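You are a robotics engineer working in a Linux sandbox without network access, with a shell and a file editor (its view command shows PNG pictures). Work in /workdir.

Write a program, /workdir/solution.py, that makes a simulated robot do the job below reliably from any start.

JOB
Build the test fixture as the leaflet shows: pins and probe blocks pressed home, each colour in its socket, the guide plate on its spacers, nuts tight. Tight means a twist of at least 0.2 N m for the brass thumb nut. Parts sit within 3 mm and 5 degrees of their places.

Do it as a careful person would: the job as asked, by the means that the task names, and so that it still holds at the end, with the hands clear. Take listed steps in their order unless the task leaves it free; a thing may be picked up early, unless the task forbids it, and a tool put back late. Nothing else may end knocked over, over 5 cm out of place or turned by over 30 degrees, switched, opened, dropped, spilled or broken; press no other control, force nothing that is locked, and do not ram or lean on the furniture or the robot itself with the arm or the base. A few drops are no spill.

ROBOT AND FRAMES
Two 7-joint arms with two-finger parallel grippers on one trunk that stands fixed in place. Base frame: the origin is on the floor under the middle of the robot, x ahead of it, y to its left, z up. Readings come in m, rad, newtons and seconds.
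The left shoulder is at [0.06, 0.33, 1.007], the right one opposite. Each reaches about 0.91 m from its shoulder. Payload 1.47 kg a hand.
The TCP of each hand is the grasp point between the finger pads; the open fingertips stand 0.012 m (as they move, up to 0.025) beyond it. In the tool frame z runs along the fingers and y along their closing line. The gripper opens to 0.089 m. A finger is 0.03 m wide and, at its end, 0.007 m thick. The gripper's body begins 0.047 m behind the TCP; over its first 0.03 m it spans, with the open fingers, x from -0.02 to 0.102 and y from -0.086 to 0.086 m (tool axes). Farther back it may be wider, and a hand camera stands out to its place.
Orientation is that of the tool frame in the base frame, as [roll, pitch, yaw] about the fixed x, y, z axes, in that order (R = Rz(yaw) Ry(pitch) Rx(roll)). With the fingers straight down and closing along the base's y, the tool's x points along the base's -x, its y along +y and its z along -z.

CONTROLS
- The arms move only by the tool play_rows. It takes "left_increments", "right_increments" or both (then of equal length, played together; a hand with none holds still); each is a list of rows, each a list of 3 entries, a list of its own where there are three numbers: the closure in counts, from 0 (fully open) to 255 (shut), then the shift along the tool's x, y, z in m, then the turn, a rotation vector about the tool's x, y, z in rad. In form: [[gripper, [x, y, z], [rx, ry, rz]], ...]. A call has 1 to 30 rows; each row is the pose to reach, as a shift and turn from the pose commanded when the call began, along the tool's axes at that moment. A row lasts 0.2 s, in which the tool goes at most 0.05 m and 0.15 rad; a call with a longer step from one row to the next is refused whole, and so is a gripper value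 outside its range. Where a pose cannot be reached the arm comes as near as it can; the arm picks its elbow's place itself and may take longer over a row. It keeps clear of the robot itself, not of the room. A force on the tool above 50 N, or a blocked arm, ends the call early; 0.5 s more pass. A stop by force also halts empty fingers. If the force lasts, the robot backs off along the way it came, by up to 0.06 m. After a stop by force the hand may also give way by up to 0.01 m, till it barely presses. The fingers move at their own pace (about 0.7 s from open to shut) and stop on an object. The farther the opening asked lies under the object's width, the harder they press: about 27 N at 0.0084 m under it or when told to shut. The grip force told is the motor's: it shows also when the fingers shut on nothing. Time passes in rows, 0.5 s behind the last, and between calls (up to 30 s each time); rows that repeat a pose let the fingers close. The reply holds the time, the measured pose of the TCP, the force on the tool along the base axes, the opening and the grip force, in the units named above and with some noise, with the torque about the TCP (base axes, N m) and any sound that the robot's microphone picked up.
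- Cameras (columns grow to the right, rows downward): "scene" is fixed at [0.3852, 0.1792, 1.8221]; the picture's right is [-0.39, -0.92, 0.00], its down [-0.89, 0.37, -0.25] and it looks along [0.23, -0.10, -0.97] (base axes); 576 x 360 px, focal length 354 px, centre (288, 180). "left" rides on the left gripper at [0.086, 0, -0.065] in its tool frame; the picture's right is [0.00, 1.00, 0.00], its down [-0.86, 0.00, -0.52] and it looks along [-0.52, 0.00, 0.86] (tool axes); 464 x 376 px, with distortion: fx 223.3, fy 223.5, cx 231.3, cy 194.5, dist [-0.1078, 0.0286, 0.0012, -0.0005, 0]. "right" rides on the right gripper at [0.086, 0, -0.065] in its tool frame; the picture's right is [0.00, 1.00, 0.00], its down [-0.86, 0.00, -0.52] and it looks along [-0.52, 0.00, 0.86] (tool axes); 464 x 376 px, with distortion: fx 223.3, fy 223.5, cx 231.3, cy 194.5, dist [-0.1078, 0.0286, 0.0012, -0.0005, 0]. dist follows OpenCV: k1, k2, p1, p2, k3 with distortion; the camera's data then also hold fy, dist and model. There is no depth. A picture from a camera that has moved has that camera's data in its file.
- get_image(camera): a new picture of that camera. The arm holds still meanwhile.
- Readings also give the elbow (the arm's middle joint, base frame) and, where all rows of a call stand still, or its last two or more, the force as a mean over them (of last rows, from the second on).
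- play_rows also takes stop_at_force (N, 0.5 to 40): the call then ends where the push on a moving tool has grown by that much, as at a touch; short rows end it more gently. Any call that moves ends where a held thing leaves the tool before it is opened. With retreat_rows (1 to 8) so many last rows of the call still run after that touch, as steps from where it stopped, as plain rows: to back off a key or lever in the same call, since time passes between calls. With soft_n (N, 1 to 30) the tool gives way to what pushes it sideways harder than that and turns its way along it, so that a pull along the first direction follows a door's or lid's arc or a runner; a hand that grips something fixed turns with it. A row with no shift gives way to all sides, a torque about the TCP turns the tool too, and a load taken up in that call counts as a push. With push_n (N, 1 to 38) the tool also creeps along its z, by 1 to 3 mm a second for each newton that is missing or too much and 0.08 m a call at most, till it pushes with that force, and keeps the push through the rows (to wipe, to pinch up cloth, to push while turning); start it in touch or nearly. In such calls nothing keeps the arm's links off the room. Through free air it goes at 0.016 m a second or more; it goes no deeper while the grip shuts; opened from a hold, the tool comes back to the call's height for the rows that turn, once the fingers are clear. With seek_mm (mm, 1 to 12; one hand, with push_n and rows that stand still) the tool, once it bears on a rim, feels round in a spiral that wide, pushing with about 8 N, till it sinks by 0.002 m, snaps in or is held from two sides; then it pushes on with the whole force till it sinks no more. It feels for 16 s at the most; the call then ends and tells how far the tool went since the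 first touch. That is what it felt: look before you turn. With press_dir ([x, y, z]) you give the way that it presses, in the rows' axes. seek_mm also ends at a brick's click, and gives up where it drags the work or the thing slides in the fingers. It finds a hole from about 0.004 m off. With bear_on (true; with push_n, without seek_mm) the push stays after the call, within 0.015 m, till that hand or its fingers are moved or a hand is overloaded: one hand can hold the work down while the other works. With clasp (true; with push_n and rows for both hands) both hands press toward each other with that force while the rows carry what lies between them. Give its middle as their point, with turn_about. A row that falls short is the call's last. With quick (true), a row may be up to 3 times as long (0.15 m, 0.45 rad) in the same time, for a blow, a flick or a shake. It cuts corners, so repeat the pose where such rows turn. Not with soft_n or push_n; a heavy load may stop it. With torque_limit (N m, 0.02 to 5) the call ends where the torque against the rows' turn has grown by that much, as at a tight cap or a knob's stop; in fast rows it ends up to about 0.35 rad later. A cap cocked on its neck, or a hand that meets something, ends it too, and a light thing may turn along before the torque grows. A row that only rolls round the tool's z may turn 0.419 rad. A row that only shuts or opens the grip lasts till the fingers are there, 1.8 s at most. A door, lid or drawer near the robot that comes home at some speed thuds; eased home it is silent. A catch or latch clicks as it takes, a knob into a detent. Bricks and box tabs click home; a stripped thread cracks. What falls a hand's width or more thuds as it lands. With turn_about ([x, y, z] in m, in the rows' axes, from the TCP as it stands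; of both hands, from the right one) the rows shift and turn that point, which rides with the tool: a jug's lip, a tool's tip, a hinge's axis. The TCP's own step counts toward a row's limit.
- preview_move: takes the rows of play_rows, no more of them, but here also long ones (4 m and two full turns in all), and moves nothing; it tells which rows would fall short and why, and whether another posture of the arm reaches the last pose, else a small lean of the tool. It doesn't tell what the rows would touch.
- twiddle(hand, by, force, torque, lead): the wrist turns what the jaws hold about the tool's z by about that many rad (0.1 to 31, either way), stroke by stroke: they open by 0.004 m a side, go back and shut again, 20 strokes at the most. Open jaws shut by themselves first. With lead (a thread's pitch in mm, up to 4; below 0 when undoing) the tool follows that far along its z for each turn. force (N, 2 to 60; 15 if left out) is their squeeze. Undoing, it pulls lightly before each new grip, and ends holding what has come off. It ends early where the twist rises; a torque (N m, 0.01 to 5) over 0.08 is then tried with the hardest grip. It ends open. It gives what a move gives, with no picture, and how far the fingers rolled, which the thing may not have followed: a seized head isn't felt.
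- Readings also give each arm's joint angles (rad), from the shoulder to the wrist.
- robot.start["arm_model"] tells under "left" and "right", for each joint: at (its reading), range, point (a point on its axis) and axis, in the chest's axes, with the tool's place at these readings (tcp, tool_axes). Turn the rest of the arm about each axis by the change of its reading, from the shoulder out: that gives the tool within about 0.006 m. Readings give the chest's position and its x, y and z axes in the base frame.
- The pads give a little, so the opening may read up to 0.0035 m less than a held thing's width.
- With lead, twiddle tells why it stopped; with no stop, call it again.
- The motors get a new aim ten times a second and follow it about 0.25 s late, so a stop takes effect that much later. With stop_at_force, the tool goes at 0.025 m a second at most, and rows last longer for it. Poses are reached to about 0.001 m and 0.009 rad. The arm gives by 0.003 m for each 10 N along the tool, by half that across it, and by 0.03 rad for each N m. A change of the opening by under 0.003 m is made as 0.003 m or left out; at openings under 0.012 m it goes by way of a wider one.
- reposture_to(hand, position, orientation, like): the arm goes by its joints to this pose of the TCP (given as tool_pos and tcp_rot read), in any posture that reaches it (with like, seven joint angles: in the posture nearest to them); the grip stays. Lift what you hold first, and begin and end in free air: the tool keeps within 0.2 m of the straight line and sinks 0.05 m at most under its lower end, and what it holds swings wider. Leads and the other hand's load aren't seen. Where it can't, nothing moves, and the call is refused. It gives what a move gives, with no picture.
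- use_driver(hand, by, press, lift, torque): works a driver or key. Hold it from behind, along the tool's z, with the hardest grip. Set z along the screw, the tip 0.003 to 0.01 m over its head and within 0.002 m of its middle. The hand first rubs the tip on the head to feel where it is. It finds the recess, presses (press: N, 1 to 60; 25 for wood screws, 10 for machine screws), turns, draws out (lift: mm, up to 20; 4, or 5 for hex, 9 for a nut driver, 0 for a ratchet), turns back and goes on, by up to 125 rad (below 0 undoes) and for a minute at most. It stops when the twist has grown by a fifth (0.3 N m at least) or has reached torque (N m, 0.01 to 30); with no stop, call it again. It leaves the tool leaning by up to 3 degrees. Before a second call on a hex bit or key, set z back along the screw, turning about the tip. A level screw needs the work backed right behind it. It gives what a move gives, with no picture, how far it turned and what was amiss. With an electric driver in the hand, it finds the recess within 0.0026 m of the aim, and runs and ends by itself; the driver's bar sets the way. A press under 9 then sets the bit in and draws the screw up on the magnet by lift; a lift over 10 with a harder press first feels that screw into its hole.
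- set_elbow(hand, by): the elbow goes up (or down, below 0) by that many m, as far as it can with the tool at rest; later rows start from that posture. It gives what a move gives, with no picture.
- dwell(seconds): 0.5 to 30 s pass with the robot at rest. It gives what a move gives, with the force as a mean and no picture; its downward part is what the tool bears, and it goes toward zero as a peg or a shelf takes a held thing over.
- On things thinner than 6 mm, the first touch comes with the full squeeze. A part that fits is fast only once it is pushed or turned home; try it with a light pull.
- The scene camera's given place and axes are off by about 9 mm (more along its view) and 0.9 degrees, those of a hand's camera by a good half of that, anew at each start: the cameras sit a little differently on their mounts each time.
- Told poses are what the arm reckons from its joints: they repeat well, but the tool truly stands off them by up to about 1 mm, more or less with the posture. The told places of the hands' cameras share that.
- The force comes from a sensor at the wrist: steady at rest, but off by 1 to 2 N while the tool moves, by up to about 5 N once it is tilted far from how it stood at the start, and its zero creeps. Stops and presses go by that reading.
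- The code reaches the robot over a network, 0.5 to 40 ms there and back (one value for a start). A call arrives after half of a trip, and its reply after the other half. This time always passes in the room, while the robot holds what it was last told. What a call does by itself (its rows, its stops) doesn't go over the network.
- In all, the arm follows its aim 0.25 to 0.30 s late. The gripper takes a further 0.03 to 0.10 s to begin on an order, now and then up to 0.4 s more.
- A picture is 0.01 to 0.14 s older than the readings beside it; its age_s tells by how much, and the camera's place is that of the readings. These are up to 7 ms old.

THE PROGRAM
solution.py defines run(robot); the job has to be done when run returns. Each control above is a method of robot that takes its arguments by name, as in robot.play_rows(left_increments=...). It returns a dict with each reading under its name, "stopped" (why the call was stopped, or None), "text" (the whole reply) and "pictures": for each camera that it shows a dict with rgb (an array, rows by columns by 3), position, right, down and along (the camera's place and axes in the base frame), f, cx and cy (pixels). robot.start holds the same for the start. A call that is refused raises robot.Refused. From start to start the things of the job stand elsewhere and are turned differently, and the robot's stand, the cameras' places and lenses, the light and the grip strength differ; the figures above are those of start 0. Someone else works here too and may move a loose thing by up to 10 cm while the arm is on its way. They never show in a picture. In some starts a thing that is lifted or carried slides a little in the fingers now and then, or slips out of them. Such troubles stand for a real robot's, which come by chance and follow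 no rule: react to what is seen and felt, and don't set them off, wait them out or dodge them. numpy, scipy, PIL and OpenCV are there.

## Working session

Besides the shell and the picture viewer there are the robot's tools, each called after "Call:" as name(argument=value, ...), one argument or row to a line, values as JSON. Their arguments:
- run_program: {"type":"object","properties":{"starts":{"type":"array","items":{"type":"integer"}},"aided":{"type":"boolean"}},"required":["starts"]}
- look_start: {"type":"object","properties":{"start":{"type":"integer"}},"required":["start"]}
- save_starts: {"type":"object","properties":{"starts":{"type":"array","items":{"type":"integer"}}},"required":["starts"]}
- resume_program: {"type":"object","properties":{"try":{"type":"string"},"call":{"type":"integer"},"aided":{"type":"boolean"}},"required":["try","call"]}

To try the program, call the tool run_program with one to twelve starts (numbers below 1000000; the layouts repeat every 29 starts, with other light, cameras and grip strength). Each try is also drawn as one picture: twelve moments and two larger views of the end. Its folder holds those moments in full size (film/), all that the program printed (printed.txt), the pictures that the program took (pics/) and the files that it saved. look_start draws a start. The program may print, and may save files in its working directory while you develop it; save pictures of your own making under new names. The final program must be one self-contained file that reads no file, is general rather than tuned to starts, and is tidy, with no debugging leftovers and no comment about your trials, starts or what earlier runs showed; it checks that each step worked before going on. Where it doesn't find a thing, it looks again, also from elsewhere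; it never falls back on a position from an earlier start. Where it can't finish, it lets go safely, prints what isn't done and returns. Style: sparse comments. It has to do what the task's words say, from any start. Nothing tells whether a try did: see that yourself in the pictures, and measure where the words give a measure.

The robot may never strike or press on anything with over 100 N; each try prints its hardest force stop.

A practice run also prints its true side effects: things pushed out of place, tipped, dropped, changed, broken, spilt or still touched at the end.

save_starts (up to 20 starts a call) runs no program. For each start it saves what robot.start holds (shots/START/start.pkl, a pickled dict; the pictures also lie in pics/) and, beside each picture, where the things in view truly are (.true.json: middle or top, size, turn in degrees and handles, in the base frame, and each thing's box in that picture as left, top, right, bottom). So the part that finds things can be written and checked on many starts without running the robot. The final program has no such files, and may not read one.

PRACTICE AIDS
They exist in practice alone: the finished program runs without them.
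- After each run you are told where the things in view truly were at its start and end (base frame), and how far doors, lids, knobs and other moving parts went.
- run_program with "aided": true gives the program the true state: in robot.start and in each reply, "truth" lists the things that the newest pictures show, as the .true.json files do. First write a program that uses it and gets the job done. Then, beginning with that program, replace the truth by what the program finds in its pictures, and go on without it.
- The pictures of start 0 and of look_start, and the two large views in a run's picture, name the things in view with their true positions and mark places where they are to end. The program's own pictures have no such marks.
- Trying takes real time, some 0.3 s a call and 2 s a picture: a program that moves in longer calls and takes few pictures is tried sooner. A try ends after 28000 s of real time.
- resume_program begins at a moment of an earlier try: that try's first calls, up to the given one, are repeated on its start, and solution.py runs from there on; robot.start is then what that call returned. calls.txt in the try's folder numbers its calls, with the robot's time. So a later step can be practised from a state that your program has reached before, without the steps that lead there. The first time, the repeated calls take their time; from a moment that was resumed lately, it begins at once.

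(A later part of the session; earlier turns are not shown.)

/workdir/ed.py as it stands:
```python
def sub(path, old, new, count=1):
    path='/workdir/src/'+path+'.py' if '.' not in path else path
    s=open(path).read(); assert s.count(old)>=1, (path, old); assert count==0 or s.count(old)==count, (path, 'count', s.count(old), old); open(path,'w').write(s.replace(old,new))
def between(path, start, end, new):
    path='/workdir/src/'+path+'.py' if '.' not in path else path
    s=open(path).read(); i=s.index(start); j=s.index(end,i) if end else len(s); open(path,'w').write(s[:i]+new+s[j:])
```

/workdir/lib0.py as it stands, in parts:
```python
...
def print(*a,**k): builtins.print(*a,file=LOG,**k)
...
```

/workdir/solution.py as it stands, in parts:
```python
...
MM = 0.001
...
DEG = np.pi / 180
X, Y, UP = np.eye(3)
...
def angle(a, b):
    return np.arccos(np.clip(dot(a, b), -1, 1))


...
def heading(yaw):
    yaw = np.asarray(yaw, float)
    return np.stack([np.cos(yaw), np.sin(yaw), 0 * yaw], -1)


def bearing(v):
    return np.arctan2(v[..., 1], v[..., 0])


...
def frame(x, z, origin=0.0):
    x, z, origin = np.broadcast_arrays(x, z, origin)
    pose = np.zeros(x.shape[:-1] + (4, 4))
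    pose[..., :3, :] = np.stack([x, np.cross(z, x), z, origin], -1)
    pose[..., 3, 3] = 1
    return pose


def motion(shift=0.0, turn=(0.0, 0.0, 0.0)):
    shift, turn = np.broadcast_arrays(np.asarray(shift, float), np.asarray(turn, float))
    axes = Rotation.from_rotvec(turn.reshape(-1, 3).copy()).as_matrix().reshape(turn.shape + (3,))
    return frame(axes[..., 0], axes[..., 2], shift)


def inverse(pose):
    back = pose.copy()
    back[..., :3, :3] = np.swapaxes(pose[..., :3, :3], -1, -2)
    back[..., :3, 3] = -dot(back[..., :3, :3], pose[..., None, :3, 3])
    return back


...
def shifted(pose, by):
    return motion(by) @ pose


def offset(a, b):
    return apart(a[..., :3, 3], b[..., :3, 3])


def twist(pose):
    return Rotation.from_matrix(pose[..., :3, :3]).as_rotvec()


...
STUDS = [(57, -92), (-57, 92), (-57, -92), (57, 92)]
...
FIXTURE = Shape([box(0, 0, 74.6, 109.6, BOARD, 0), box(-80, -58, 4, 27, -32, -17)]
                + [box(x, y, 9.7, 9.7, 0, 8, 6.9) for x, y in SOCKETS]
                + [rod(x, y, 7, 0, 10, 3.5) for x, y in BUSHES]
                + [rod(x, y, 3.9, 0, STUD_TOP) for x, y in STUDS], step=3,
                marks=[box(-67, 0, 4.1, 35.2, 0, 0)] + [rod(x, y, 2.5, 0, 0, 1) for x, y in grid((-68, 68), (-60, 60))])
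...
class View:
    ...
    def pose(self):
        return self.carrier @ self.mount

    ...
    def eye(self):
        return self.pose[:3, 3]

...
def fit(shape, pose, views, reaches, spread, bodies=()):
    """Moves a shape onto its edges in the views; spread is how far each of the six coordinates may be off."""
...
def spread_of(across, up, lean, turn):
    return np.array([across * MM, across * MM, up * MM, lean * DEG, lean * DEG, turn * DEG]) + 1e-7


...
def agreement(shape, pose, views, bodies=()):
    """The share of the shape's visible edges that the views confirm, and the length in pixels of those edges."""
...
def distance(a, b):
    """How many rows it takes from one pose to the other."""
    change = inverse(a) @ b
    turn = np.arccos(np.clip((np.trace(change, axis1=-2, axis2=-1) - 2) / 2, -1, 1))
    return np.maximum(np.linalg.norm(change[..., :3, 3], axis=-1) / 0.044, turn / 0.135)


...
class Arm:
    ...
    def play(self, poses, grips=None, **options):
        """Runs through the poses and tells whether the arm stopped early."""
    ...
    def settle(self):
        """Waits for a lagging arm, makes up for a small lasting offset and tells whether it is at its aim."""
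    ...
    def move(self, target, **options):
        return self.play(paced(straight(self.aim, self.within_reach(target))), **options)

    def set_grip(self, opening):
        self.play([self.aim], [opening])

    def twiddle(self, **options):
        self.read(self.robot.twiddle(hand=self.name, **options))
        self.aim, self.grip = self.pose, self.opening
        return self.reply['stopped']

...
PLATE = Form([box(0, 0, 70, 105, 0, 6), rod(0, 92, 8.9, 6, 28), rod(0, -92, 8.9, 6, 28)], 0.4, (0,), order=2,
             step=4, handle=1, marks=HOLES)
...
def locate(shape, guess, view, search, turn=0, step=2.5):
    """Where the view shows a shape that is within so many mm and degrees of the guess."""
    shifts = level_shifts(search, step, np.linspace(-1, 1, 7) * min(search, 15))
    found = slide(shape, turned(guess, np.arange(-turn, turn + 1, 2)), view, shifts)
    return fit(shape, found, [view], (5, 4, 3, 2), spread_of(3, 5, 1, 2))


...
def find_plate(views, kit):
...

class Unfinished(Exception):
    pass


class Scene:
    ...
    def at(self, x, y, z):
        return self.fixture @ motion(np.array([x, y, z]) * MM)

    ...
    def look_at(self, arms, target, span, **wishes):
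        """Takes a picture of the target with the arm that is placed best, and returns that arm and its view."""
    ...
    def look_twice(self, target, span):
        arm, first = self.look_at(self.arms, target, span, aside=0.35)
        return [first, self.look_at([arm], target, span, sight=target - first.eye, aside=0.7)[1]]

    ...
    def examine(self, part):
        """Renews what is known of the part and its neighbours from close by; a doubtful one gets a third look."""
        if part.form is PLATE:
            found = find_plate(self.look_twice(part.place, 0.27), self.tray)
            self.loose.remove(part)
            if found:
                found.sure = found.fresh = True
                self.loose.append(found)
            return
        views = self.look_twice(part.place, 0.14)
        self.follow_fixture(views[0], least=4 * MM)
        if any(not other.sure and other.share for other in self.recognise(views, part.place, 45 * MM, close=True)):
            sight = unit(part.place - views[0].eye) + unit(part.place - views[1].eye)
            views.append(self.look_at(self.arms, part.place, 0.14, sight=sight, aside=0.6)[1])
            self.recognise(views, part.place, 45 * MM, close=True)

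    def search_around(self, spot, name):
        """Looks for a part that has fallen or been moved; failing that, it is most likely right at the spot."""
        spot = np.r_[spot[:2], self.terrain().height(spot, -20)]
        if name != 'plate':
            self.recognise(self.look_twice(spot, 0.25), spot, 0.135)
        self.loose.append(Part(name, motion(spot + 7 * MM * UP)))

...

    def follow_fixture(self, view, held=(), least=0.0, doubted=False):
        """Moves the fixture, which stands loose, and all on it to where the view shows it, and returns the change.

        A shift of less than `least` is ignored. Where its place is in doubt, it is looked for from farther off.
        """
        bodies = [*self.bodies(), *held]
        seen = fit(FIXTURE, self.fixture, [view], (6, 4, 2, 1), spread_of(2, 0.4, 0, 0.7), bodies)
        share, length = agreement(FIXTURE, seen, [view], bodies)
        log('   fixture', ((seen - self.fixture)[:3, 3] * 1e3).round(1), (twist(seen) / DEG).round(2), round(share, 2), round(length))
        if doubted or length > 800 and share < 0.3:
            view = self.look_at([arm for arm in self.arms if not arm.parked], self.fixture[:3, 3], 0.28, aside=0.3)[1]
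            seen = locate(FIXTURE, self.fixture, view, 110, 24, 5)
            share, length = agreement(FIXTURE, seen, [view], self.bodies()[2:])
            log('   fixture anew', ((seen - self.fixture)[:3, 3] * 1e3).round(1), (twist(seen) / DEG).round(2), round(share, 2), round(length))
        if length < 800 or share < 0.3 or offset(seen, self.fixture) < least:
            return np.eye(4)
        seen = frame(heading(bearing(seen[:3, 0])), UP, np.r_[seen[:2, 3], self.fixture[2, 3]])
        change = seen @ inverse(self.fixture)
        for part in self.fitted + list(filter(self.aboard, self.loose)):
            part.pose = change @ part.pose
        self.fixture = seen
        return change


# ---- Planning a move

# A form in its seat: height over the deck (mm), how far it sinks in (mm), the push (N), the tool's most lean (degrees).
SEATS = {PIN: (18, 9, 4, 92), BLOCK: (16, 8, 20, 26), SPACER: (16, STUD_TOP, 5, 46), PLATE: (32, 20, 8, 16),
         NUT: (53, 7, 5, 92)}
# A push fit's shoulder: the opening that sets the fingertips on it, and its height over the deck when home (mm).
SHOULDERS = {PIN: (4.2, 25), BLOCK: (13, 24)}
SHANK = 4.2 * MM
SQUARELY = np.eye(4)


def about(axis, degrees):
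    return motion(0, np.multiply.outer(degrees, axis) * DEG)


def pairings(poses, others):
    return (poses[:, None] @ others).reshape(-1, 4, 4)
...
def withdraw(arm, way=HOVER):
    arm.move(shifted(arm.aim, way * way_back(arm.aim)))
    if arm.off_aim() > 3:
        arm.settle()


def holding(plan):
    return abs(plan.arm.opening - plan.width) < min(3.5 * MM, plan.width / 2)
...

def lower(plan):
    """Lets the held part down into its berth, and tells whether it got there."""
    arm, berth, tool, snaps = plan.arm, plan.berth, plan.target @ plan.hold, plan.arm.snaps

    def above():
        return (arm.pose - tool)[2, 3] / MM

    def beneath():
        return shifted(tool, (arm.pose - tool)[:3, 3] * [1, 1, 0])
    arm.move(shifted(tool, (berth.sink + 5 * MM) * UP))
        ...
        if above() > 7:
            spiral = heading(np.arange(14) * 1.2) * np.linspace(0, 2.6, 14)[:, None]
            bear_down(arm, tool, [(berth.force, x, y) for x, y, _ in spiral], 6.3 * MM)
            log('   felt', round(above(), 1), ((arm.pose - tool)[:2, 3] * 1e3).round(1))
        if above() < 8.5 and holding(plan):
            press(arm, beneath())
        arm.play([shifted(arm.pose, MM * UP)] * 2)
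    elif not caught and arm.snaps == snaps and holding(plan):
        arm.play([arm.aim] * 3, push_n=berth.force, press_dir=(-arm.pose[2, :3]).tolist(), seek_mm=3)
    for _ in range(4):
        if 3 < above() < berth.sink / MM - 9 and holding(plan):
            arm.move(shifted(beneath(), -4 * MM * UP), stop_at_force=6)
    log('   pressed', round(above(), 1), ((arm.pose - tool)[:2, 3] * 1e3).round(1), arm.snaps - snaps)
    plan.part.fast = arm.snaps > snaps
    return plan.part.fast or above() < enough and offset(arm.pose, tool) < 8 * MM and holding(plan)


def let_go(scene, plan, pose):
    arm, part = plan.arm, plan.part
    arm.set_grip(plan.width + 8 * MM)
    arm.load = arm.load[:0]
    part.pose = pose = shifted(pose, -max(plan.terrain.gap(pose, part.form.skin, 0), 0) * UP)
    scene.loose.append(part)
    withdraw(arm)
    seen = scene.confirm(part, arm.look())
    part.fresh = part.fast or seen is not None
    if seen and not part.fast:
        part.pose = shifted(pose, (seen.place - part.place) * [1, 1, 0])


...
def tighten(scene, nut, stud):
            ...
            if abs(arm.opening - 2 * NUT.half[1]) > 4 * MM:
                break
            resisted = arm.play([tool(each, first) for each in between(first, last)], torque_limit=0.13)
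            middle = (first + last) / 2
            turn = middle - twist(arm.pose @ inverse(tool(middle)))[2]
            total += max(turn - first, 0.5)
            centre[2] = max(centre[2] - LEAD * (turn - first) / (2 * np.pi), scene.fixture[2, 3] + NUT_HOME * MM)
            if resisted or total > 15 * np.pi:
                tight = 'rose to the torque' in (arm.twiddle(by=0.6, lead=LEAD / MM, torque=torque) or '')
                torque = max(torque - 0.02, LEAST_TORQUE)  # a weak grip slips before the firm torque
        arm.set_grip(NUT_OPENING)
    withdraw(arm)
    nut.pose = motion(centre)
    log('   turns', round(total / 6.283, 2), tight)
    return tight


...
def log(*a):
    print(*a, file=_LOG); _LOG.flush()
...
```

```bash
cd /workdir && cat src/c_hand.py | sed -n 1,66p; ls runs/043_start* -d; for d in runs/043_start12[0-9] runs/043_start13[0-6]; do echo $d; awk '/>> plan plate/{p=1} p' $d/log.txt | grep -E "fixture|stance|plan" | cut -c1-110 | head -24; done | head -120
```

```text
# ---- The hand, in its tool frame

STROKE = 88.8 * MM
HOUSING = [box(4, 0, 26, 52, -85, -47), box(0, 0, 36, 52, -160, -85), box(-45, 0, 12, 17, -122, -83),
           box(92, 0, 18, 15, -100, -66), box(62, 0, 30, 12, -130, -95), rod(0, 0, 40, -290, -160)]


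def fingertip(opening):
    return np.sqrt((55 * MM) ** 2 - (opening / 2 - 8.9 * MM) ** 2) - 30 * MM


def finger_prisms(opening):
    gap, tip = opening / 2 / MM, fingertip(opening) / MM
    prisms = []
    for side in (1, -1):
        prisms += [box(0, side * (gap + 3.3), 15, 3.3, tip - 41, tip),
                   box(0, side * (gap + 9.8), 8, 3.3, tip - 41, tip - 9.5),
                   box(0, side * (gap + 13), 14, 12, tip - 55, tip - 39)]
        for low, high, inner, outer in ((-42, tip - 55, 0.8 * gap, gap + 35), (-52, -42, 0.5 * gap, 0.9 * gap + 45),
                                        (-75, -52, 0, 0.7 * gap + 56)):
            prisms.append(box(0, side * (inner + outer) / 2, 14, (outer - inner) / 2, low, high))
    return prisms


def closure(opening):
    return int(round(255 * (1 - np.clip(opening / STROKE, 0, 1))))


@cache
def skin_at(millimetres, step):
    prisms = finger_prisms(millimetres * MM)
    ends = prisms[:3] + prisms[6:9]
    return Shape(ends, 50).skin(step * MM), Shape([p for p in prisms if p not in ends] + HOUSING, 50).skin(14 * MM)


def hand_skin(opening, step):
    """Points on the fingers, `step` mm apart, and on the rest of the hand."""
    return skin_at(round(opening / MM), step)


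# ---- The kit, in mm from the middle of the fixture's deck

TABLE, BOARD = -54, -46
SOCKETS = [(x, y) for x in (40, 0, -40) for y in (42, 0, -42)]
BUSHES = [(20, 70), (-20, -70)]
STUDS = [(57, -92), (-57, 92), (-57, -92), (57, 92)]
SITES = [(18, -90), (-18, 90)]
STUD_TOP, RAIL_TOP = 52, -34
FIXTURE = Shape([box(0, 0, 74.6, 109.6, BOARD, 0), box(-80, -58, 4, 27, -32, -17)]
                + [box(x, y, 9.7, 9.7, 0, 8, 6.9) for x, y in SOCKETS]
                + [rod(x, y, 7, 0, 10, 3.5) for x, y in BUSHES]
                + [rod(x, y, 3.9, 0, STUD_TOP) for x, y in STUDS], step=3,
                marks=[box(-67, 0, 4.1, 35.2, 0, 0)] + [rod(x, y, 2.5, 0, 0, 1) for x, y in grid((-68, 68), (-60, 60))])
TRAY = Shape([box(-20, 0, 159.5, 369.3, TABLE, BOARD)]
             + [box(32.5 + x, y - 248, 11.6, 11.6, BOARD, -37, 6.7) for x, y in grid((-58, 0, 58), (-58, 0, 58))]
             + [box(-104.5, y, 8.6, 8.6, BOARD, -35.3, 3.7) for y in (-215.4, -280.4)]
             + [rod(-69.7, y, 3.7, BOARD, -37.6) for y in (167, 223, 279, 335)]
             + [box(55, y, 60, 4.5, BOARD, RAIL_TOP) for y in (236.5, 276.5)],
             step=4, marks=[box(-168, 0, 10.8, 75, BOARD, BOARD)])
LEAFLET_LEAN = 58 * DEG
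DECK_HEIGHT = 0.8
SWEEP = (100, 60, -0.6), (90, 210, 0), (70, 350, 0.6), (-110, 340, 0.8), (-125, 200, 0), (-130, 60, -0.6)
PANEL_SCALE, PANEL_HEIGHT = 0.456, 47
PANEL = Shape([box(0, 0, 70 * PANEL_SCALE, 105 * PANEL_SCALE, 0, 0)],
              marks=[rod(x * PANEL_SCALE, y * PANEL_SCALE, 4, 0, 0) for x, y in SOCKETS])
LEAFLET = Shape([box(x, 107, 5, 215, -1, 0) for x in range(-50, 255, 10)], 500)
runs/043_start126
runs/043_start128
runs/043_start130
runs/043_start132
runs/043_start135
runs/043_start138
runs/043_start139
runs/043_start140
runs/043_start141
runs/043_start142
runs/043_start143
runs/043_start144
runs/043_start126
>> plan plate [ 55. 256. -33.] lG0.8[a0 x4 d-8]
   fixture [-0.1  0.7 -0. ] [ 0.   -0.   -0.03] 0.76 689
   fixture [-1.  -1.   0.4] [ 0.    0.   -0.04] 0.64 643
>> plan nut [-112.   70.  -38.] lG0.3[a-20 x5 d3]
   fixture [0.2 0.3 0.1] [-0.    0.    0.04] 0.59 460
   fixture [0. 0. 0.] [0.   0.   0.08] 0.0 0
>> plan nut [-89. 296. -38.] lG0.5[a-20 x5 d3]
   fixture [-0.  -0.2 -0. ] [ 0.   -0.   -0.08] 0.55 480
>> stance right [0.   3.32 8.55]
   fixture [-0.1 -1.5  0. ] [-0.    0.    0.12] 0.72 275
   fixture [0. 0. 0.] [0.   0.   0.08] 0.0 0
   fixture [-1.4  1.2 -0.1] [-0.   -0.    0.04] 0.51 181
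>> plan nut [-169.  232.  -37.] rG0.0[a0 x-0 d5]
   fixture [ 0.2 -0.7  0.2] [0.   0.   0.03] 0.53 602
>> stance right [0.   2.97 8.2 ]
   fixture [ 0.3 -0.2  0. ] [-0.   -0.   -0.02] 0.72 961
   fixture [-1.3  1.4 -0.1] [-0.   -0.    0.04] 0.57 127
>> plan nut [-152.  280.  -37.] rG0.0[a5 x-0 d5]
   fixture [ 0.1  0.5 -0. ] [ 0.   -0.   -0.06] 0.32 45
>> stance right [0.   3.23 8.46]
   fixture [ 0.3  0.4 -0.2] [-0.   -0.   -0.07] 0.65 993
   fixture [0. 0. 0.] [ 0.    0.   -0.07] 0.0 0
   fixture [-0.5  0.4  0.1] [-0.    0.    0.65] 0.65 970
   fixture [0. 0. 0.] [ 0.    0.   -0.07] 0.0 0
runs/043_start128
>> plan plate [ 55. 256. -34.] lG0.8[a0 x4 d-8]
   fixture [0.  0.3 0.1] [-0.   -0.   -0.09] 0.77 627
   fixture [-0.5 -1.2 -0.2] [-0.   -0.    0.16] 0.81 219
>> plan nut [-166.   28.  -38.] lG0.5[a30 x-9 d3]
   fixture [ 0.1 -0.2 -0. ] [-0.   -0.   -0.06] 0.76 475
>> stance right [0.   3.4  8.64]
   fixture [-0.3 -0.1 -0. ] [ 0.  -0.  -0.2] 0.68 69
   fixture [ 0.2 -0.   0.1] [-0.    0.    0.04] 0.37 1136
>> plan nut [-108.  101.  -38.] rG0.0[a-5 x0 d5]
   fixture [ 0.4 -0.7 -0.2] [-0.  -0.  -0.4] 0.42 1106
>> stance right [0.   3.05 8.29]
   fixture [-0.2  0.5 -0.1] [-0.   -0.   -0.43] 0.5 1029
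   fixture [ 0.4  0.6 -0.2] [-0.   -0.    0.18] 0.44 708
>> plan nut [-173.  135.  -38.] rG0.0[a0 x-0 d4]
   fixture [-0.3  0.6  0.1] [-0.    0.   -0.02] 0.28 580
>> stance right [0.   3.4  8.55]
   fixture [-0.   0.5  0. ] [-0.   -0.   -0.22] 0.48 993
   fixture [-0.1 -0.3  0.1] [0.   0.   0.08] 0.4 869
>> plan nut [-44. 176. -38.] rG0.2[a15 x-5 d3]
   fixture [-0.7 -0.2 -0.1] [-0.    0.   -0.13] 0.63 594
>> stance left [6.   5.32 8.12]
   fixture [-0.4 -0.6 -0. ] [-0.    0.   -0.08] 0.71 675
>> stance right [0.   3.4  8.64]
   fixture [0. 0. 0.] [ 0.    0.   -0.22] 0.0 0
runs/043_start130
>> plan plate [ 55. 256. -34.] lG0.1[a0 x4 d-8]
   fixture [ 0.   0.6 -0. ] [ 0.   -0.    0.14] 0.73 600
   fixture [-0.2 -0.3  0. ] [ 0.   -0.    0.07] 0.59 100
>> plan nut [-100.  240.  -38.] lG0.4[a30 x-9 d3]
   fixture [0.3 0.1 0. ] [ 0.   -0.    0.16] 0.53 1398
>> plan nut [-128. -100.  -38.] rG0.9[a-5 x4 d5]
   fixture [-0.3  0.4 -0.2] [0.   0.   0.02] 0.59 980
>> stance right [0.   3.49 8.73]
   fixture [-0.  -0.1  0. ] [-0.   -0.    0.04] 0.74 76
   fixture [0.6 0.6 0.2] [0.   0.   0.06] 0.67 1151
>> plan nut [-169.    9.  -37.] rG0.1[a10 x-4 d5]
   fixture [ 0.6 -0.5 -0.1] [-0.  -0.  -0.2] 0.66 1078
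>> stance right [0.   3.14 8.29]
   fixture [-0.1  0.4  0.1] [-0.    0.   -0.13] 0.65 1047
   fixture [-0.2  2.  -0.2] [-0.   -0.   -0.15] 0.7 70
>> plan nut [-80. 386. -46.] rG0.2[a20 x-5 d3]
   fixture [1.7 0.7 0.1] [-0.    0.   -0.03] 0.84 324
>> stance right [0.   3.4  8.64]
   fixture [-0.   0.4  0. ] [ 0.   -0.   -0.03] 0.55 1007
   fixture [ 0.  -0.9  0. ] [ 0.   -0.    0.25] 0.67 539
>> plan nut [-97. 239. -37.] rG0.0[a0 x-0 d5]
   fixture [-0.3 -0.7 -0.4] [-0.    0.    0.08] 0.65 801
>> stance right [0.   3.23 8.46]
   fixture [-0.5  0.6  0. ] [0.   0.   0.02] 0.71 228
runs/043_start132
>> plan plate [ 55. 256. -34.] lG0.1[a0 x4 d-8]
   fixture [ 0.1 -0.1 -0. ] [-0.  0. -0.] 0.69 585
   fixture [-0.3 -1.4 -0. ] [-0.   -0.    0.03] 0.72 115
>> plan nut [-129.   65.  -38.] lG0.5[a30 x-9 d3]
   fixture [ 1.1 -0.1 -0.1] [-0.   -0.   -0.16] 0.68 491
>> stance right [0.   3.4  8.64]
   fixture [0.2 0.2 0. ] [-0.   -0.   -0.06] 0.7 66
   fixture [ 0.4 -0.6  0.3] [-0.    0.    0.03] 0.61 987
>> plan nut [-175.   44.  -38.] rG0.0[a5 x-0 d5]
   fixture [ 0.1 -0.6 -0.1] [ 0.   -0.   -0.13] 0.61 1140
>> stance right [0.   3.05 8.29]
   fixture [ 0.3 -0.2 -0. ] [-0.  -0.  -0.2] 0.64 1017
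   fixture [ 0.6 -0.4  0. ] [ 0.   -0.   -0.24] 0.48 656
>> plan nut [-136.  164.  -37.] rG0.0[a0 x-0 d5]
   fixture [-0.2  0.3 -0. ] [ 0.   -0.   -0.47] 0.61 1088
>> stance right [0.   3.4  8.55]
   fixture [-0.2  0.4  0.1] [-0.   -0.   -0.18] 0.64 992
   fixture [ 0.4 -0.7  0. ] [ 0.    0.   -0.13] 0.4 63
>> plan nut [-190.  169.  -45.] rG0.6[a-30 x9 d3]
   fixture [0.4 0.4 0. ] [-0.   -0.   -0.21] 0.54 75
>> stance left [6.   5.32 8.12]
   fixture [-0.3 -0.8 -0. ] [-0.   0.  -0.1] 0.57 637
>> stance right [0.   3.4  8.64]
   fixture [0. 0. 0.] [ 0.    0.   -0.18] 0.0 0
runs/043_start135
>> plan plate [ 56. 256. -34.] lG0.1[a0 x4 d-8]
   fixture [0.5 0.4 0. ] [-0.   -0.   -0.05] 0.67 614
   fixture [ 0.3  0.5 -0.1] [ 0.   -0.   -0.18] 0.71 1675
>> plan nut [-128.  -31.  -38.] lG0.1[a5 x-0 d5]
   fixture [-0.8  0.1 -0. ] [ 0.    0.   -0.03] 0.59 681
>> stance left [0.   4.45 9.51]
   fixture [-0.4 -0.8  0. ] [-0.    0.   -0.16] 0.32 68
   fixture [0. 0. 0.] [ 0.    0.   -0.19] 0.0 0
>> plan nut [-175.  251.  -37.] lG0.1[a-10 x0 d3]
   fixture [-1.1  0.7  0.1] [ 0.    0.   -0.07] 0.44 72
>> stance left [0.   4.19 9.42]
   fixture [ 0.2 -0.3 -0.1] [-0.   -0.    0.12] 0.56 864
   fixture [0. 0. 0.] [0.   0.   0.12] 0.0 0
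>> plan nut [-153.  351.  -38.] lG0.1[a-10 x0 d3]
   fixture [0.6 0.1 0. ] [0.   0.   0.01] 0.63 451
>> stance left [0.   4.45 9.69]
   fixture [-0.3  1.2 -0. ] [ 0.   -0.   -0.02] 0.69 739
   fixture [-0.5  0.2 -0. ] [-0.   -0.    0.03] 0.62 156
>> plan nut [-127.  224.  -37.] lG0.1[a-5 x0 d5]
```

```bash
cd /workdir && cat dv.py dev_tail.py dev_run.py build.py; cat sm.sh
```

```text
import json,glob,os,pickle,time
for _f in sorted(glob.glob('/workdir/'+os.environ.get('SRC','src')+'/[a-z]_*.py')): exec(compile(open(_f).read(),_f,'exec'))
CAM=frame(np.array([0,1.,0]),unit(np.array([-.5164,0,.8564])),np.array([.086,0,-.065]))
def loadpic(p):
    c=json.load(open(p+'.json')); c['rgb']=cv2.imread(p+'.png')[:,:,::-1].copy(); return c
def draw(view,linesets,s=3,crop=None):
    im=cv2.resize(np.clip(view.rgb,0,255).astype(np.uint8)[:,:,::-1],None,fx=s,fy=s,interpolation=cv2.INTER_CUBIC)
    for k,lines in enumerate(linesets):
        if not len(lines): continue
        e=(view.project(lines.mean(1))+.5+.5j)*s-.5-.5j
        for a in e: cv2.circle(im,(int(a.real*16),int(a.imag*16)),12,[(255,0,255),(0,0,255),(0,255,0),(255,255,0)][k%4],-1,cv2.LINE_AA,4)
    if crop is not None:
        x0,y0,x1,y1=[int(c*s) for c in crop]; P=int(400*s); im=cv2.copyMakeBorder(im,P,P,P,P,0)[y0+P:y1+P,x0+P:x1+P]
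    return im
def tile(ims,cols,dst):
    H=max(i.shape[0] for i in ims); W=max(i.shape[1] for i in ims)
    ims=[cv2.copyMakeBorder(i,0,H-i.shape[0],0,W-i.shape[1],0) for i in ims]
    while len(ims)%cols: ims.append(ims[0]*0)
    cv2.imwrite(dst,np.vstack([np.hstack(ims[i:i+cols]) for i in range(0,len(ims),cols)]))
np.set_printoptions(precision=2,suppress=True,linewidth=200)
def unpack(d):
    pic=dict(rgb=d['rgb'],f=d['focal'][0],fy=d['focal'][1],cx=d['centre'].real+.5,cy=d['centre'].imag+.5,dist=d['dist'])
    v=View(pic,d['carrier'],d['mount'],d['fingers'] and Shape(d['fingers'],50)); v.truth=d.get('truth'); v.arm=d.get('arm'); return v
def load_survey(p):
    d=pickle.load(open(p,'rb')); return unpack(d['wide']),[unpack(v) for v in d['views']],d['kit'],d['start']
def truth_of(wide,views):
    out=[]
    for t in [t for v in [wide]+views for t in (v.truth or [])]:
        if not any(o['name']==t['name'] and np.linalg.norm(np.subtract(o['centre'],t['centre']))<.004 for o in out): out.append(t)
    return out
def dataset(n):
    d=pickle.load(open(f'/workdir/data/{n}.pkl','rb')); return unpack(d['wide']),[unpack(v) for v in d['views']],d['kit'],d['truth'],d['start']
def runviews(run,arm,k=None):
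    out=[]
    for p in sorted(glob.glob(f'/workdir/{run}/pics/*_{arm}.json'))[1:][:k]:
        c=loadpic(p[:-5]); out.append(View(c,camera_pose(c)@inverse(CAM),CAM,Shape(finger_prisms(STROKE)+HOUSING[:1],50)))
    return out
def true_kit(n):
    t=[t for t in json.load(open(f'/workdir/shots/{n%29}/pics/000_scene.true.json'))['things'] if 'plate' in t['name']][0]
    return motion(np.r_[np.array(t['centre'][:2])-[.055,.2563],.804])
def log(*a): pass
def keep(*a): pass
def snapshot(*a): pass
class FakeRobot:
    def __init__(s):
        s.start=pickle.load(open('/workdir/shots/0/start.pkl','rb')); s.Refused=RuntimeError
import pickle as _pickle, zlib as _zlib
_t=open('/workdir/dev_tail.py').read(); exec(_t[_t.index('def restore'):])
def kept(path):
    f = open(path, 'rb')
    while True:
        try: yield pickle.load(f)
        except EOFError: return
import re as _re
def runview(run,call,sc):
    ns=[int(m) for m in _re.findall(r'#(\d+) pic',open(f'/workdir/runs/{run}/log.txt').read())]
    fs=sorted((f for f in glob.glob(f'/workdir/runs/{run}/pics/*.png') if not f.split('/')[-1].startswith('000')),key=lambda f:int(f.split('/')[-1].split('_')[0]))
    f=fs[len(fs)-len(ns)+ns.index(call)]; name=f.split('_')[-1][:-4]; c=loadpic(f[:-4]); arm=[a for a in sc.arms if a.name==name][0]
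    c0=loadpic(f'/workdir/runs/{run}/pics/000_{name}'); 
    p0=motion(0,Rotation.from_euler('xyz',[np.pi,0,np.pi]).as_rotvec())
    st=pickle.load(open(f"/workdir/shots/{int(run.split('start')[1])%29}/start.pkl",'rb')); a0=Arm(type('R',(),dict(start=st))(),name)
    op=float(_re.findall(r'#%d t=.* op=(\S+)'%(call-1),open(f'/workdir/runs/{run}/log.txt').read())[0])
    return View(c,shifted(camera_pose(c)@inverse(a0.mount),arm.bias),arm.mount,Shape(finger_prisms(op)+HOUSING[:1],50))
import pickle as _pickle, time as _time, traceback as _tb, zlib as _zlib
np.set_printoptions(precision=4, suppress=True, linewidth=200, legacy='1.25')
_LOG = open('log.txt', 'a'); _KEPT = open('kept.pkl', 'ab'); _SPY = [None]
def log(*a):
    print(*a, file=_LOG); _LOG.flush()
class Spy:
    def __init__(s, robot, n=0):
        s._r = robot; s.start = robot.start; s.Refused = robot.Refused; s.n = n; s.truth = robot.start.get('truth'); s.t0 = _time.time(); s.t = 0; _SPY[0] = s
    def __getattr__(s, name):
        f = getattr(s._r, name)
        def call(**kw):
            try: r = f(**kw)
            except s.Refused as e:
                log('  REFUSED', name, e); raise
            s.n += 1; s.t = r.get('t', s.t)
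            if r.get('truth'): s.truth = r['truth']
            hand = kw.get('hand') or kw.get('camera') or ('left' if 'left_increments' in kw else 'right')
            short = ' '.join(str(len(v)) if 'increments' in k else f'{k}={np.round(v, 2) if not isinstance(v, str) else v}' for k, v in kw.items() if k not in ('hand', 'camera'))
            if name == 'get_image': log(f'  #{s.n} pic {hand}'); return r
            log(f"  #{s.n} t={s.t:.0f} {hand[0]} {name[:4]} {short} p={r.get(hand + '_tool_pos')} op={r.get(hand + '_opening')} F={r.get(hand + '_contact_force')} q={np.round(r.get(hand + '_joint angles', 0), 1).tolist()}", (r.get('stopped') or '')[:170], r.get('heard') or '')
            return r
        return call
def pack(view, truth=None):
    return dict(rgb=view.rgb.astype(np.uint8), carrier=view.carrier, focal=view.focal, centre=view.centre, dist=view.dist, mount=view.mount,
                fingers=view.fingers and view.fingers.prisms, truth=truth)
def _named(bodies):
    names = {FIXTURE: 'FIXTURE', TRAY: 'TRAY', LEAFLET: 'LEAFLET', PLATE.shape: 'PLATE.shape', PIN.shape: 'PIN.shape', BLOCK.shape: 'BLOCK.shape', NUT.shape: 'NUT.shape', SPACER.shape: 'SPACER.shape'}
    return [(names[s], p) for s, p in bodies]
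def keep(tag, view, part, bodies):
    s = _SPY[0]; near = [t for t in s.truth or [] if np.linalg.norm(t['centre'] - part.place) < .025 and part.name.split()[0] in t['name']]
    _pickle.dump(dict(tag=tag, n=s.n, view=pack(view, s.truth), name=part.name, pose=part.pose, bodies=_named(bodies)), _KEPT); _KEPT.flush()
    if near:
        mid = carry(part.pose, np.array([[0, 0, (part.form.head - part.form.foot) / 2]]))[0]
        log('      truth', tag, ((near[0]['centre'] - mid) * 1e3).round(1), 'tilt', near[0]['tilt'], 'vs', round(float(np.degrees(np.arccos(part.pose[2, 2].clip(-1, 1))))))
def snapshot(scene, tag):
    s = _SPY[0]; parts = lambda ps: [(p.name, p.pose, p.share, p.sure, p.fresh) for p in ps]
    state = dict(n=s.n, fixture=scene.fixture, tray=scene.tray, leaflet=scene.leaflet, colours=scene.colours, clutter=scene.clutter, clear=scene.clear, loose=parts(scene.loose), fitted=parts(scene.fitted),
                 arms=[{k: v for k, v in vars(a).items() if k not in ('robot', 'reply')} for a in scene.arms])
    open(f'snap_{tag}.pkl', 'wb').write(_zlib.compress(_pickle.dumps(state), 1)); log(f'== {tag} call {s.n} t={s.t:.0f} real={_time.time() - s.t0:.0f}')
def restore(path, robot):
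    d = _pickle.loads(_zlib.decompress(open(path, 'rb').read())); scene = Scene.__new__(Scene); scene.robot = robot; scene.arms = []
    for a in d.pop('arms'):
        arm = Arm.__new__(Arm); vars(arm).update(a); arm.robot = robot; arm.snaps = 0; scene.arms.append(arm)
    for k in ('loose', 'fitted'):
        ps = []
        for name, pose, share, sure, fresh in d[k]:
            p = Part(name, pose, share); p.sure, p.fresh = sure, fresh; ps.append(p)
        d[k] = ps
    n = d.pop('n'); vars(scene).update(d); scene.mishaps = []; scene.caution = 1
    if hasattr(robot, 'n'): robot.n = n
    return scene
def describe(P, full=True):
    if P.arm is None: return 'NONE'
    hd = P.hold; g = inverse(hd)[:3, 3]; al = np.degrees(np.arccos(-hd[2, 2].clip(-1, 1))) * np.sign(hd[2, 0] + 1e-9); w = P.width or P.opening - .006
    kind = 'RAKE' if P.rake is not None else 'G' if P.berth.home else 'R' if P.berth.lean < 1 else 'S'
    return f"{P.arm.name[0]}{kind}{P.cost:.1f}" + 'END' * bool(abs(hd[2, 1]) > .9 and P.rake is None) + (f'skew{np.degrees(np.linalg.norm(twist(P.skew))):.0f}' if distance(P.skew, np.eye(4)) > .1 else '') + (f"[a{al:.0f} x{g[0]*1e3:.0f} d{(fingertip(w)-g[2])*1e3:.0f}{'t' if P.opening < w + .008 else ''}]" if full else '')
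_run = run
def run(robot):
    spy = Spy(robot); _run(spy)
    print('t', round(spy.t), 'real', round(_time.time() - spy.t0), 'cpu', round(_time.process_time()))
import glob,sys,re
parts=[open(f).read().strip('\n') for f in sorted(glob.glob('/workdir/src/*.py'))]
text='\n\n\n'.join(parts)+'\n'
if len(sys.argv)==1: text=re.sub(r'(?m)^ *(log|keep|snapshot)\(.*\n','',text)
for extra in sys.argv[1:]: text+='\n\n'+open('/workdir/'+extra).read()
open('/workdir/solution.py','w').write(text)
compile(text,'solution.py','exec'); print(len(text.splitlines()),'lines')
#!/bin/bash
# summary of notable events
for d in runs/$1_start*; do echo "#### $d $(grep -c '>> plan' $d/log.txt) plans"; grep -n "revised\|TWIN\|hemmed\|left the tool\|anew\|shoulder\|RAKE\|NONE\|REFUSED\|limit at\|blocked\|thud\|Traceback\|turns.*False\|felt" $d/log.txt | sed 's/ q=\[[^]]*\]//; s/p=\[[^]]*\]//' | cut -c1-${W:-150}; grep "turns" $d/log.txt | awk '{printf "%s ", $2}'; echo; done
```

```bash
cd /workdir && grep -h "^   plate" runs/043_start138/log.txt | head -20; echo; for d in runs/04[23]_start*; do echo -n "$d: "; grep -h "^   plate" $d/log.txt | sed -n 2p | tr '\n' ' '; grep -h "confirm plate" $d/log.txt | sed -n 2p; done; grep -l "^   plate \[.* 3[0-9]\.[0-9 ]\]" runs/0[34]*/log.txt
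```

```text
   plate [ 55.3 255.9 -33.8] [ -0.3   0.1 180. ] 0.81 7123
   plate [ 56.4 255.8 -33.9] [ -0.1   0.1 179.9] 0.87 2707
   plate [ 2.9  4.6 32.1] [0.  0.1 2. ] 0.78 2828
   plate [-17.    4.5  49.5] [  5.5   0.9 165.3] 0.81 2686
   plate [-34.5   7.7  50.8] [  5.9   0.  177.3] 0.85 2961
   plate [-52.   11.2  51.6] [ -0.1   0.1 165.1] 0.86 2988

runs/042_start120:    plate [ 55.2 256.2 -33.8] [  -0.2   -0.  -180. ] 0.89 2893    confirm plate [ 0.7  0.4 -0.2] [-0.4 -0.3 -0.2] 0.8
runs/042_start121:    plate [ 55.9 256.  -33.7] [   0.1    0.1 -180. ] 0.87 2712    confirm plate [ 0.2 -0.4 -0.1] [-0.1 -0.1  0. ] 0.83
runs/042_start122:    plate [ 55.3 256.1 -33.3] [  -0.2   -0.1 -180. ] 0.84 2701    confirm plate [ 0.2 -0.6  0.1] [-0.5 -0.2 -0.1] 0.8
runs/042_start125:    plate [ 55.5 256.3 -33.8] [  0.1   0.  179.9] 0.87 2818    confirm plate [-0.3  0.3 -0.2] [ 0.1  0.3 -0.1] 0.82
runs/042_start133:    plate [ 55.1 256.6 -33.5] [   0.2    0.1 -180. ] 0.83 2843    confirm plate [ 0.5  0.2 -0.1] [-0.   0.1 -0.4] 0.8
runs/042_start136:    plate [ 55.3 255.7 -33.9] [  0.2   0.  180. ] 0.84 2817    confirm plate [ 0.1  0.6 -0.1] [-0.3 -0.  -0. ] 0.79
runs/043_start126:    plate [ 55.2 256.3 -33.2] [ 0.  -0.2 -0.1] 0.85 2801    confirm plate [0.6 0.5 0.2] [-0.4 -0.5  0.2] 0.83
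runs/043_start128:    plate [ 56.  256.  -33.8] [  0.3  -0.1 179.9] 0.75 2831    confirm plate [ 0.2 -0.3 -0.2] [-0.2 -0.  -0.4] 0.82
runs/043_start130:    plate [ 55.5 255.9 -33.8] [   0.    -0.1 -180. ] 0.81 2750    confirm plate [ 0.5 -0.7 -0. ] [-0.1  0.1  0.1] 0.8
runs/043_start132:    plate [ 55.6 256.  -33.5] [ -0.4   0.1 179.9] 0.81 2654    confirm plate [ 0.9 -0.7 -0.1] [-0.5 -0.5  0.2] 0.78
runs/043_start135:    plate [ 55.4 255.6 -33.6] [  0.   -0.  179.8] 0.84 2766    confirm plate [ 0.7 -0.9 -0.2] [-0.1 -0.3  0.3] 0.8
runs/043_start138:    plate [ 56.4 255.8 -33.9] [ -0.1   0.1 179.9] 0.87 2707    confirm plate [1.5 3.  0.3] [-0.5 -0.3  2.6] 0.17
runs/043_start139:    plate [ 55.7 256.3 -33.9] [  0.3   0.2 179.9] 0.85 2774    confirm plate [-0.4  0.5 -0.3] [-0.2 -0.1 -0.4] 0.78
runs/043_start140:    plate [ 55.4 256.3 -33.9] [  0.3  -0.  180. ] 0.88 2885    confirm plate [0.4 0.6 0.1] [-0.  -0.1 -0.3] 0.75
runs/043_start141:    plate [ 55.7 256.  -33.8] [-0.1  0.  -0.1] 0.88 2833    confirm plate [ 0.3 -0.1  0.1] [-0.1  0.2 -0.2] 0.8
runs/043_start142:    plate [ 55.2 256.  -33.6] [  0.2  -0.  180. ] 0.86 2770    confirm plate [ 0.2 -0.1 -0.3] [-0.2 -0.6 -0.3] 0.81
runs/043_start143:    plate [ 55.4 256.  -34.4] [  -0.3    0.2 -180. ] 0.85 2815    confirm plate [0.9 0.4 0. ] [-0.1  0.1  0. ] 0.79
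runs/043_start144:    plate [ 55.  256.  -33.7] [  -0.     0.3 -180. ] 0.85 2875    confirm plate [ 0.7 -0.5 -0. ] [-0.1 -0.2 -0.1] 0.77
runs/036_start3/log.txt
runs/036_start5/log.txt
runs/043_start138/log.txt
```

```bash
cd /workdir && for d in runs/04[23]_start*; do echo -n "$d: "; awk '/>> plan plate/{p=1} p' $d/log.txt | grep -m1 -B1 "pressed" | head -1 | sed 's/ q=\[[^]]*\]//' | cut -c1-220; done; awk '/>> plan plate/{p=1} p' runs/043_start138/log.txt | sed 's/ q=\[[^]]*\]//' | cut -c1-200 | head -50
```

```text
runs/042_start120:    lowered 0.1 [0.6 0.7]
runs/042_start121:    lowered 1.2 [0.4 0.3]
runs/042_start122:    lowered 1.0 [0.4 0.3]
runs/042_start125:    lowered 0.4 [-0.3  0.6]
runs/042_start133:    lowered -0.2 [0.6 0.5]
runs/042_start136:    lowered 1.1 [0.2 1.1]
runs/043_start126:    lowered 2.0 [0.8 0.1]
runs/043_start128:    lowered 1.0 [0.4 0.5]
runs/043_start130:    lowered 1.1 [ 0.2 -0.5]
runs/043_start132:    lowered 1.2 [ 0.6 -0. ]
runs/043_start135:   #682 t=1046 l play 2 stop_at_force=6 p=[0.542, 0.0712, 0.8681] op=0.0179 F=[-0.4, -0.4, -2.3] stopped in row 2 (left hand): the force on the tool changed by as much as was asked; the commanded pose now lies on the row'
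runs/043_start138:   #755 t=1142 l play 3 push_n=8 press_dir=[-0.   -0.03  1.  ] seek_mm=3 p=[0.5911, -0.0263, 0.8686] op=0.0179 F=[-2.2, -9.5, 5.0]  
runs/043_start139:    lowered 0.3 [-0.2  0.9]
runs/043_start140:   #793 t=1186 l play 2 stop_at_force=6 p=[0.6427, -0.0268, 0.8691] op=0.0181 F=[0.9, -0.3, -1.9] stopped in row 2 (left hand): the force on the tool changed by as much as was asked; the commanded pose now lies on the row
runs/043_start141:    lowered 1.7 [0.7 0.4]
runs/043_start142:    lowered 1.0 [0.5 0.4]
runs/043_start143:    lowered 0.8 [0.2 0.5]
runs/043_start144:    lowered -0.5 [ 0.7 -0.4]
>> plan plate [ 56. 256. -34.] lG0.8[a0 x4 d-8]
  #736 t=1102 r play 19 p=[0.2324, -0.5022, 1.0578] op=0.0889 F=[0.2, -0.5, 0.1]  
  #737 t=1104 r set_ by=0.3 p=[0.2324, -0.5016, 1.0578] op=0.0889 F=[0.0, -0.2, 0.2]  
  #738 t=1105 r play 1 p=[0.232, -0.5019, 1.0579] op=0.0889 F=[-0.1, -0.5, -0.1]  
  #739 t=1106 r play 2 p=[0.231, -0.502, 1.0556] op=0.0889 F=[0.0, -0.4, 0.0]  
  #740 t=1109 l play 14 p=[0.6484, 0.2297, 0.8486] op=0.0299 F=[-0.7, -0.6, 0.7]  
  #741 t=1110 l set_ by=0.3 p=[0.6481, 0.2302, 0.8488] op=0.0299 F=[-0.5, -0.4, 0.5]  
  #742 t=1111 l play 1 p=[0.6483, 0.2302, 0.8486] op=0.0299 F=[-0.6, -0.5, 0.6]  
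  #743 t=1112 l play 2 p=[0.6474, 0.2278, 0.8476] op=0.0299 F=[-0.5, -0.3, 0.5]  
  #744 t=1113 l play 1 p=[0.6475, 0.2279, 0.8477] op=0.0299 F=[-0.4, -0.4, 0.5]  
  #745 pic left
   confirm plate [-0.8 -0.2  0.1] [-0.2  0.   0.1] 0.79
  #746 t=1114 l play 2 p=[0.6468, 0.228, 0.8346] op=0.0299 F=[-0.6, -0.6, 0.5]  
  #747 t=1116 l play 2 stop_at_force=5 p=[0.6461, 0.2274, 0.8026] op=0.0299 F=[-0.5, -0.4, 0.9]  
   approach off [ 0.1 -0.6 -0.1]
  #748 t=1117 l play 1 p=[0.6463, 0.2274, 0.8029] op=0.0179 F=[-0.3, -0.4, 0.8]  
  #749 t=1118 l play 2 p=[0.6455, 0.2281, 0.8277] op=0.0179 F=[-0.2, -0.6, -2.5]  
  #750 t=1121 l play 11 p=[0.5905, -0.0278, 0.901] op=0.0179 F=[-0.6, -0.5, -2.2]  
  #751 t=1121 l play 1 p=[0.5904, -0.0276, 0.9011] op=0.0179 F=[-0.6, -0.4, -2.4]  
  #752 pic left
   in hand [ 0.6  0.3 -0.2] [ 0.8 -0.   0.2] 0.72
   fixture [ 1.2  0.1 -0. ] [0.   0.   0.01] 0.78 605
  #753 t=1122 l play 1 p=[0.5904, -0.027, 0.8925] op=0.0179 F=[-0.3, -0.7, -2.0]  
  #754 t=1124 l play 2 stop_at_force=4 p=[0.5904, -0.0276, 0.8821] op=0.0179 F=[-0.6, 1.3, -0.5] stopped in row 1 (left hand): the force on the tool changed by as much as was asked; the commanded pose
   lowered 14.2 [-0.5 -0.1]
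  #755 t=1142 l play 3 push_n=8 press_dir=[-0.   -0.03  1.  ] seek_mm=3 p=[0.5911, -0.0263, 0.8686] op=0.0179 F=[-2.2, -9.5, 5.0]  
   pressed 0.7 [0.2 1.2] 0
  #756 t=1144 l play 1 p=[0.5908, -0.0262, 0.8687] op=0.0255 F=[-0.3, -0.6, 0.5]  
  #757 t=1145 l play 3 p=[0.5909, -0.0273, 0.9047] op=0.0283 F=[2.9, -16.2, -6.5]  
  #758 t=1146 l play 1 p=[0.5908, -0.0273, 0.9049] op=0.0283 F=[3.0, -16.2, -6.5]  
  #759 t=1148 l play 2 p=[0.5898, -0.026, 0.9126] op=0.0283 F=[1.1, -16.5, -6.8]  
  #760 t=1148 l play 1 p=[0.5898, -0.0259, 0.9126] op=0.0283 F=[1.1, -16.4, -6.8]  
  #761 t=1149 l play 2 p=[0.5899, -0.0259, 0.9131] op=0.0283 F=[-0.9, -16.6, -7.0]  
  #762 t=1150 l play 1 p=[0.59, -0.0259, 0.913] op=0.0283 F=[-0.9, -16.5, -7.1]  
  #763 t=1151 l play 2 p=[0.593, -0.0241, 0.9149] op=0.0281 F=[-0.4, -13.6, -5.5]  
  #764 t=1152 l play 1 p=[0.593, -0.0241, 0.915] op=0.0281 F=[-0.3, -13.6, -5.5]  
  #765 t=1153 l play 2 p=[0.5926, -0.0239, 0.9139] op=0.0276 F=[2.3, -12.9, -4.8]  
  #766 t=1153 l play 1 p=[0.5922, -0.0238, 0.914] op=0.0276 F=[1.2, -12.1, -4.5]  
  #767 pic left
   confirm plate [1.5 3.  0.3] [-0.5 -0.3  2.6] 0.17
  #768 t=1155 l play 5 p=[0.6014, -0.0769, 1.0257] op=0.0889 F=[-0.5, -0.6, 0.1]  
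  #769 t=1156 l play 1 p=[0.6012, -0.0768, 1.0255] op=0.0889 F=[-0.4, -0.1, 0.4]  
  #770 t=1157 l play 2 p=[0.5977, -0.0844, 1.0233] op=0.0889 F=[-0.6, -0.3, 0.7]  
  #771 t=1158 l play 1 p=[0.5976, -0.0843, 1.0234] op=0.0889 F=[-0.6, -0.3, 0.7]  
  #772 pic left
  #773 t=1160 l play 7 p=[0.5203, -0.1623, 1.0055] op=0.0889 F=[-0.2, -0.3, 0.4]  
  #774 t=1161 l play 1 p=[0.5202, -0.1623, 1.0053] op=0.0889 F=[-0.2, -0.2, 0.5]  
  #775 t=1162 l play 2 p=[0.5182, -0.1626, 1.0064] op=0.0889 F=[-0.5, -0.2, 0.4]  
  #776 t=1162 l play 1 p=[0.5183, -0.1626, 1.0064] op=0.0889 F=[-0.4, 0.0, 0.4]  
  #777 pic left
```

```bash
cd /workdir && cat > e44.py <<'EOF'
from ed import *
sub('j_work',"arm.twiddle(by=0.6,","arm.twiddle(by=0.9,")
sub('j_work','''    arm.settle()
    arm.move(shifted(tool, -6 * MM * UP), stop_at_force=4)
''','''    arm.settle()
    idle = arm.force
    arm.move(shifted(tool, -6 * MM * UP), stop_at_force=4)
''')
sub('j_work','''        arm.play([arm.aim] * 3, push_n=berth.force, press_dir=(-arm.pose[2, :3]).tolist(), seek_mm=3)
''','''        arm.play([arm.aim] * 3, push_n=berth.force, press_dir=(-arm.pose[2, :3]).tolist(), seek_mm=3)
        give_way(arm, idle)
''')
sub('j_work','''def lower(plan):
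''','''def give_way(arm, idle):
    """Eases a sideways force on the hand, which would jam the part or drag the fixture."""
    for _ in range(2):
        force = (arm.force - idle) * [1, 1, 0]
        if np.linalg.norm(force) > 4:
            arm.play([shifted(arm.aim, (0.2 * force).clip(-2, 2) * MM)] * 2)
            log('   gave way', force.round(1), (arm.force - idle).round(1))


def lower(plan):
''')
sub('j_work',"    arm.set_grip(plan.width + 8 * MM)\n","    arm.set_grip(plan.width + (24 if part.form is PLATE else 8) * MM)\n")
sub('j_work',"    part.fresh = part.fast or seen is not None\n","    part.fresh = part.fast or seen is not None and part.form is not PLATE\n")
between('h_scene',"        if part.form is PLATE:\n            found = find_plate(self.look_twice","        views = self.look_twice(part.place, 0.14)",
'''        if part.form is PLATE:
            return self.examine_plate(part)
''')
sub('h_scene','''    def search_around(self, spot, name):
''','''    def examine_plate(self, lead):
        views = self.look_twice(lead.place, 0.27)
        plate = find_plate(views, self.tray)
        self.loose.remove(lead)
        if plate:
            beneath = min(plate.pose @ inverse(PLATE_SEAT) @ PLATE.turns, key=lambda pose: distance(pose, self.fixture))
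            if abs(beneath[2, 3] - self.fixture[2, 3]) < 3 * MM and angle(beneath[:3, 2], UP) < 2 * DEG:
                self.move_fixture(beneath, PLATE_PLAY)
            else:
                self.follow_fixture(views[0], [(PLATE.shape, plate.pose)], 4 * MM)
            plate.sure = plate.fresh = True
            self.loose.append(plate)

    def search_around(self, spot, name):
''')
between('h_scene',"    def follow_fixture(",None,'''    def follow_fixture(self, view, held=(), least=0.0, doubted=False):
        """Moves the fixture, which stands loose, to where the view shows it, and returns the change.

        Where its place is in doubt, it is looked for from farther off. A fitted plate hides it and stands in for it.
        """
        def tracked(shape, rise):
            bodies = [*self.bodies(), *held]
            seen = fit(shape, self.fixture @ rise, [view], (6, 4, 2, 1), spread_of(2, 0.4, 0, 0.7), bodies)
            return seen, *agreement(shape, seen, [view], bodies)
        shape, rise, enough = FIXTURE, np.eye(4), 800
        seen, share, length = tracked(shape, rise)
        log('   fixture', ((seen - self.fixture)[:3, 3] * 1e3).round(1), (twist(seen) / DEG).round(2), round(share, 2), round(length))
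        if any(part.form is PLATE for part in self.fitted) and (doubted or length < enough or share < 0.4):
            shape, rise, least = PLATE.shape, PLATE_SEAT, max(least, PLATE_PLAY)
            seen, share, length = tracked(shape, rise)
            log('   by plate', ((seen - self.fixture @ rise)[:3, 3] * 1e3).round(1), (twist(seen @ inverse(self.fixture)) / DEG).round(2), round(share, 2), round(length))
            enough = 400 if share > 0.5 else enough
        if doubted or length > enough and share < 0.3:
            view = self.look_at([arm for arm in self.arms if not arm.parked], self.fixture[:3, 3], 0.28, aside=0.3)[1]
            seen = locate(shape, self.fixture @ rise, view, 110, 24, 5)
            share, length = agreement(shape, seen, [view], self.bodies()[2:] if shape is FIXTURE else ())
            log('   fixture anew', ((seen - self.fixture)[:3, 3] * 1e3).round(1), (twist(seen) / DEG).round(2), round(share, 2), round(length))
        seen = seen @ inverse(rise)
        if length < enough or share < 0.3 or abs(seen[2, 3] - self.fixture[2, 3]) > 6 * MM:
            return np.eye(4)
        return self.move_fixture(seen, least)

    def move_fixture(self, seen, least):
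        """Moves the fixture and all on it, unless no stud would shift by `least`, and returns the change."""
        seen = frame(heading(bearing(seen[:3, 0])), UP, np.r_[seen[:2, 3], self.fixture[2, 3]])
        change = seen @ inverse(self.fixture)
        studs = np.array([self.at(*stud, 0) for stud in STUDS])
        if offset(change @ studs, studs).max() < least:
            return np.eye(4)
        log('   MOVED' if least else '   moved', (offset(change @ studs, studs).max() * 1e3).round(1))
        for part in self.fitted + list(filter(self.aboard, self.loose)):
            part.pose = change @ part.pose
        self.fixture = seen
        return change
''')
sub('h_scene','''class Unfinished(Exception):''','''PLATE_SEAT, PLATE_PLAY = motion(32 * MM * UP), 2.5 * MM


class Unfinished(Exception):''')
EOF
python3 e44.py && python3 build.py && awk 'length>120' solution.py; grep -h "seek_mm" runs/04[23]_start*/log.txt | sed 's/.*F=\(\[[^]]*\]\).*/\1/' | python3 -c "
import sys,numpy as np
F=np.array([eval(l) for l in sys.stdin]); s=np.linalg.norm(F[:,:2],axis=1); print(len(F),np.percentile(s,[25,50,75,90,100]))"
```

```text
2025 lines
241 [0.50990195 0.84852814 1.34164079 2.02484567 9.75141015]
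```

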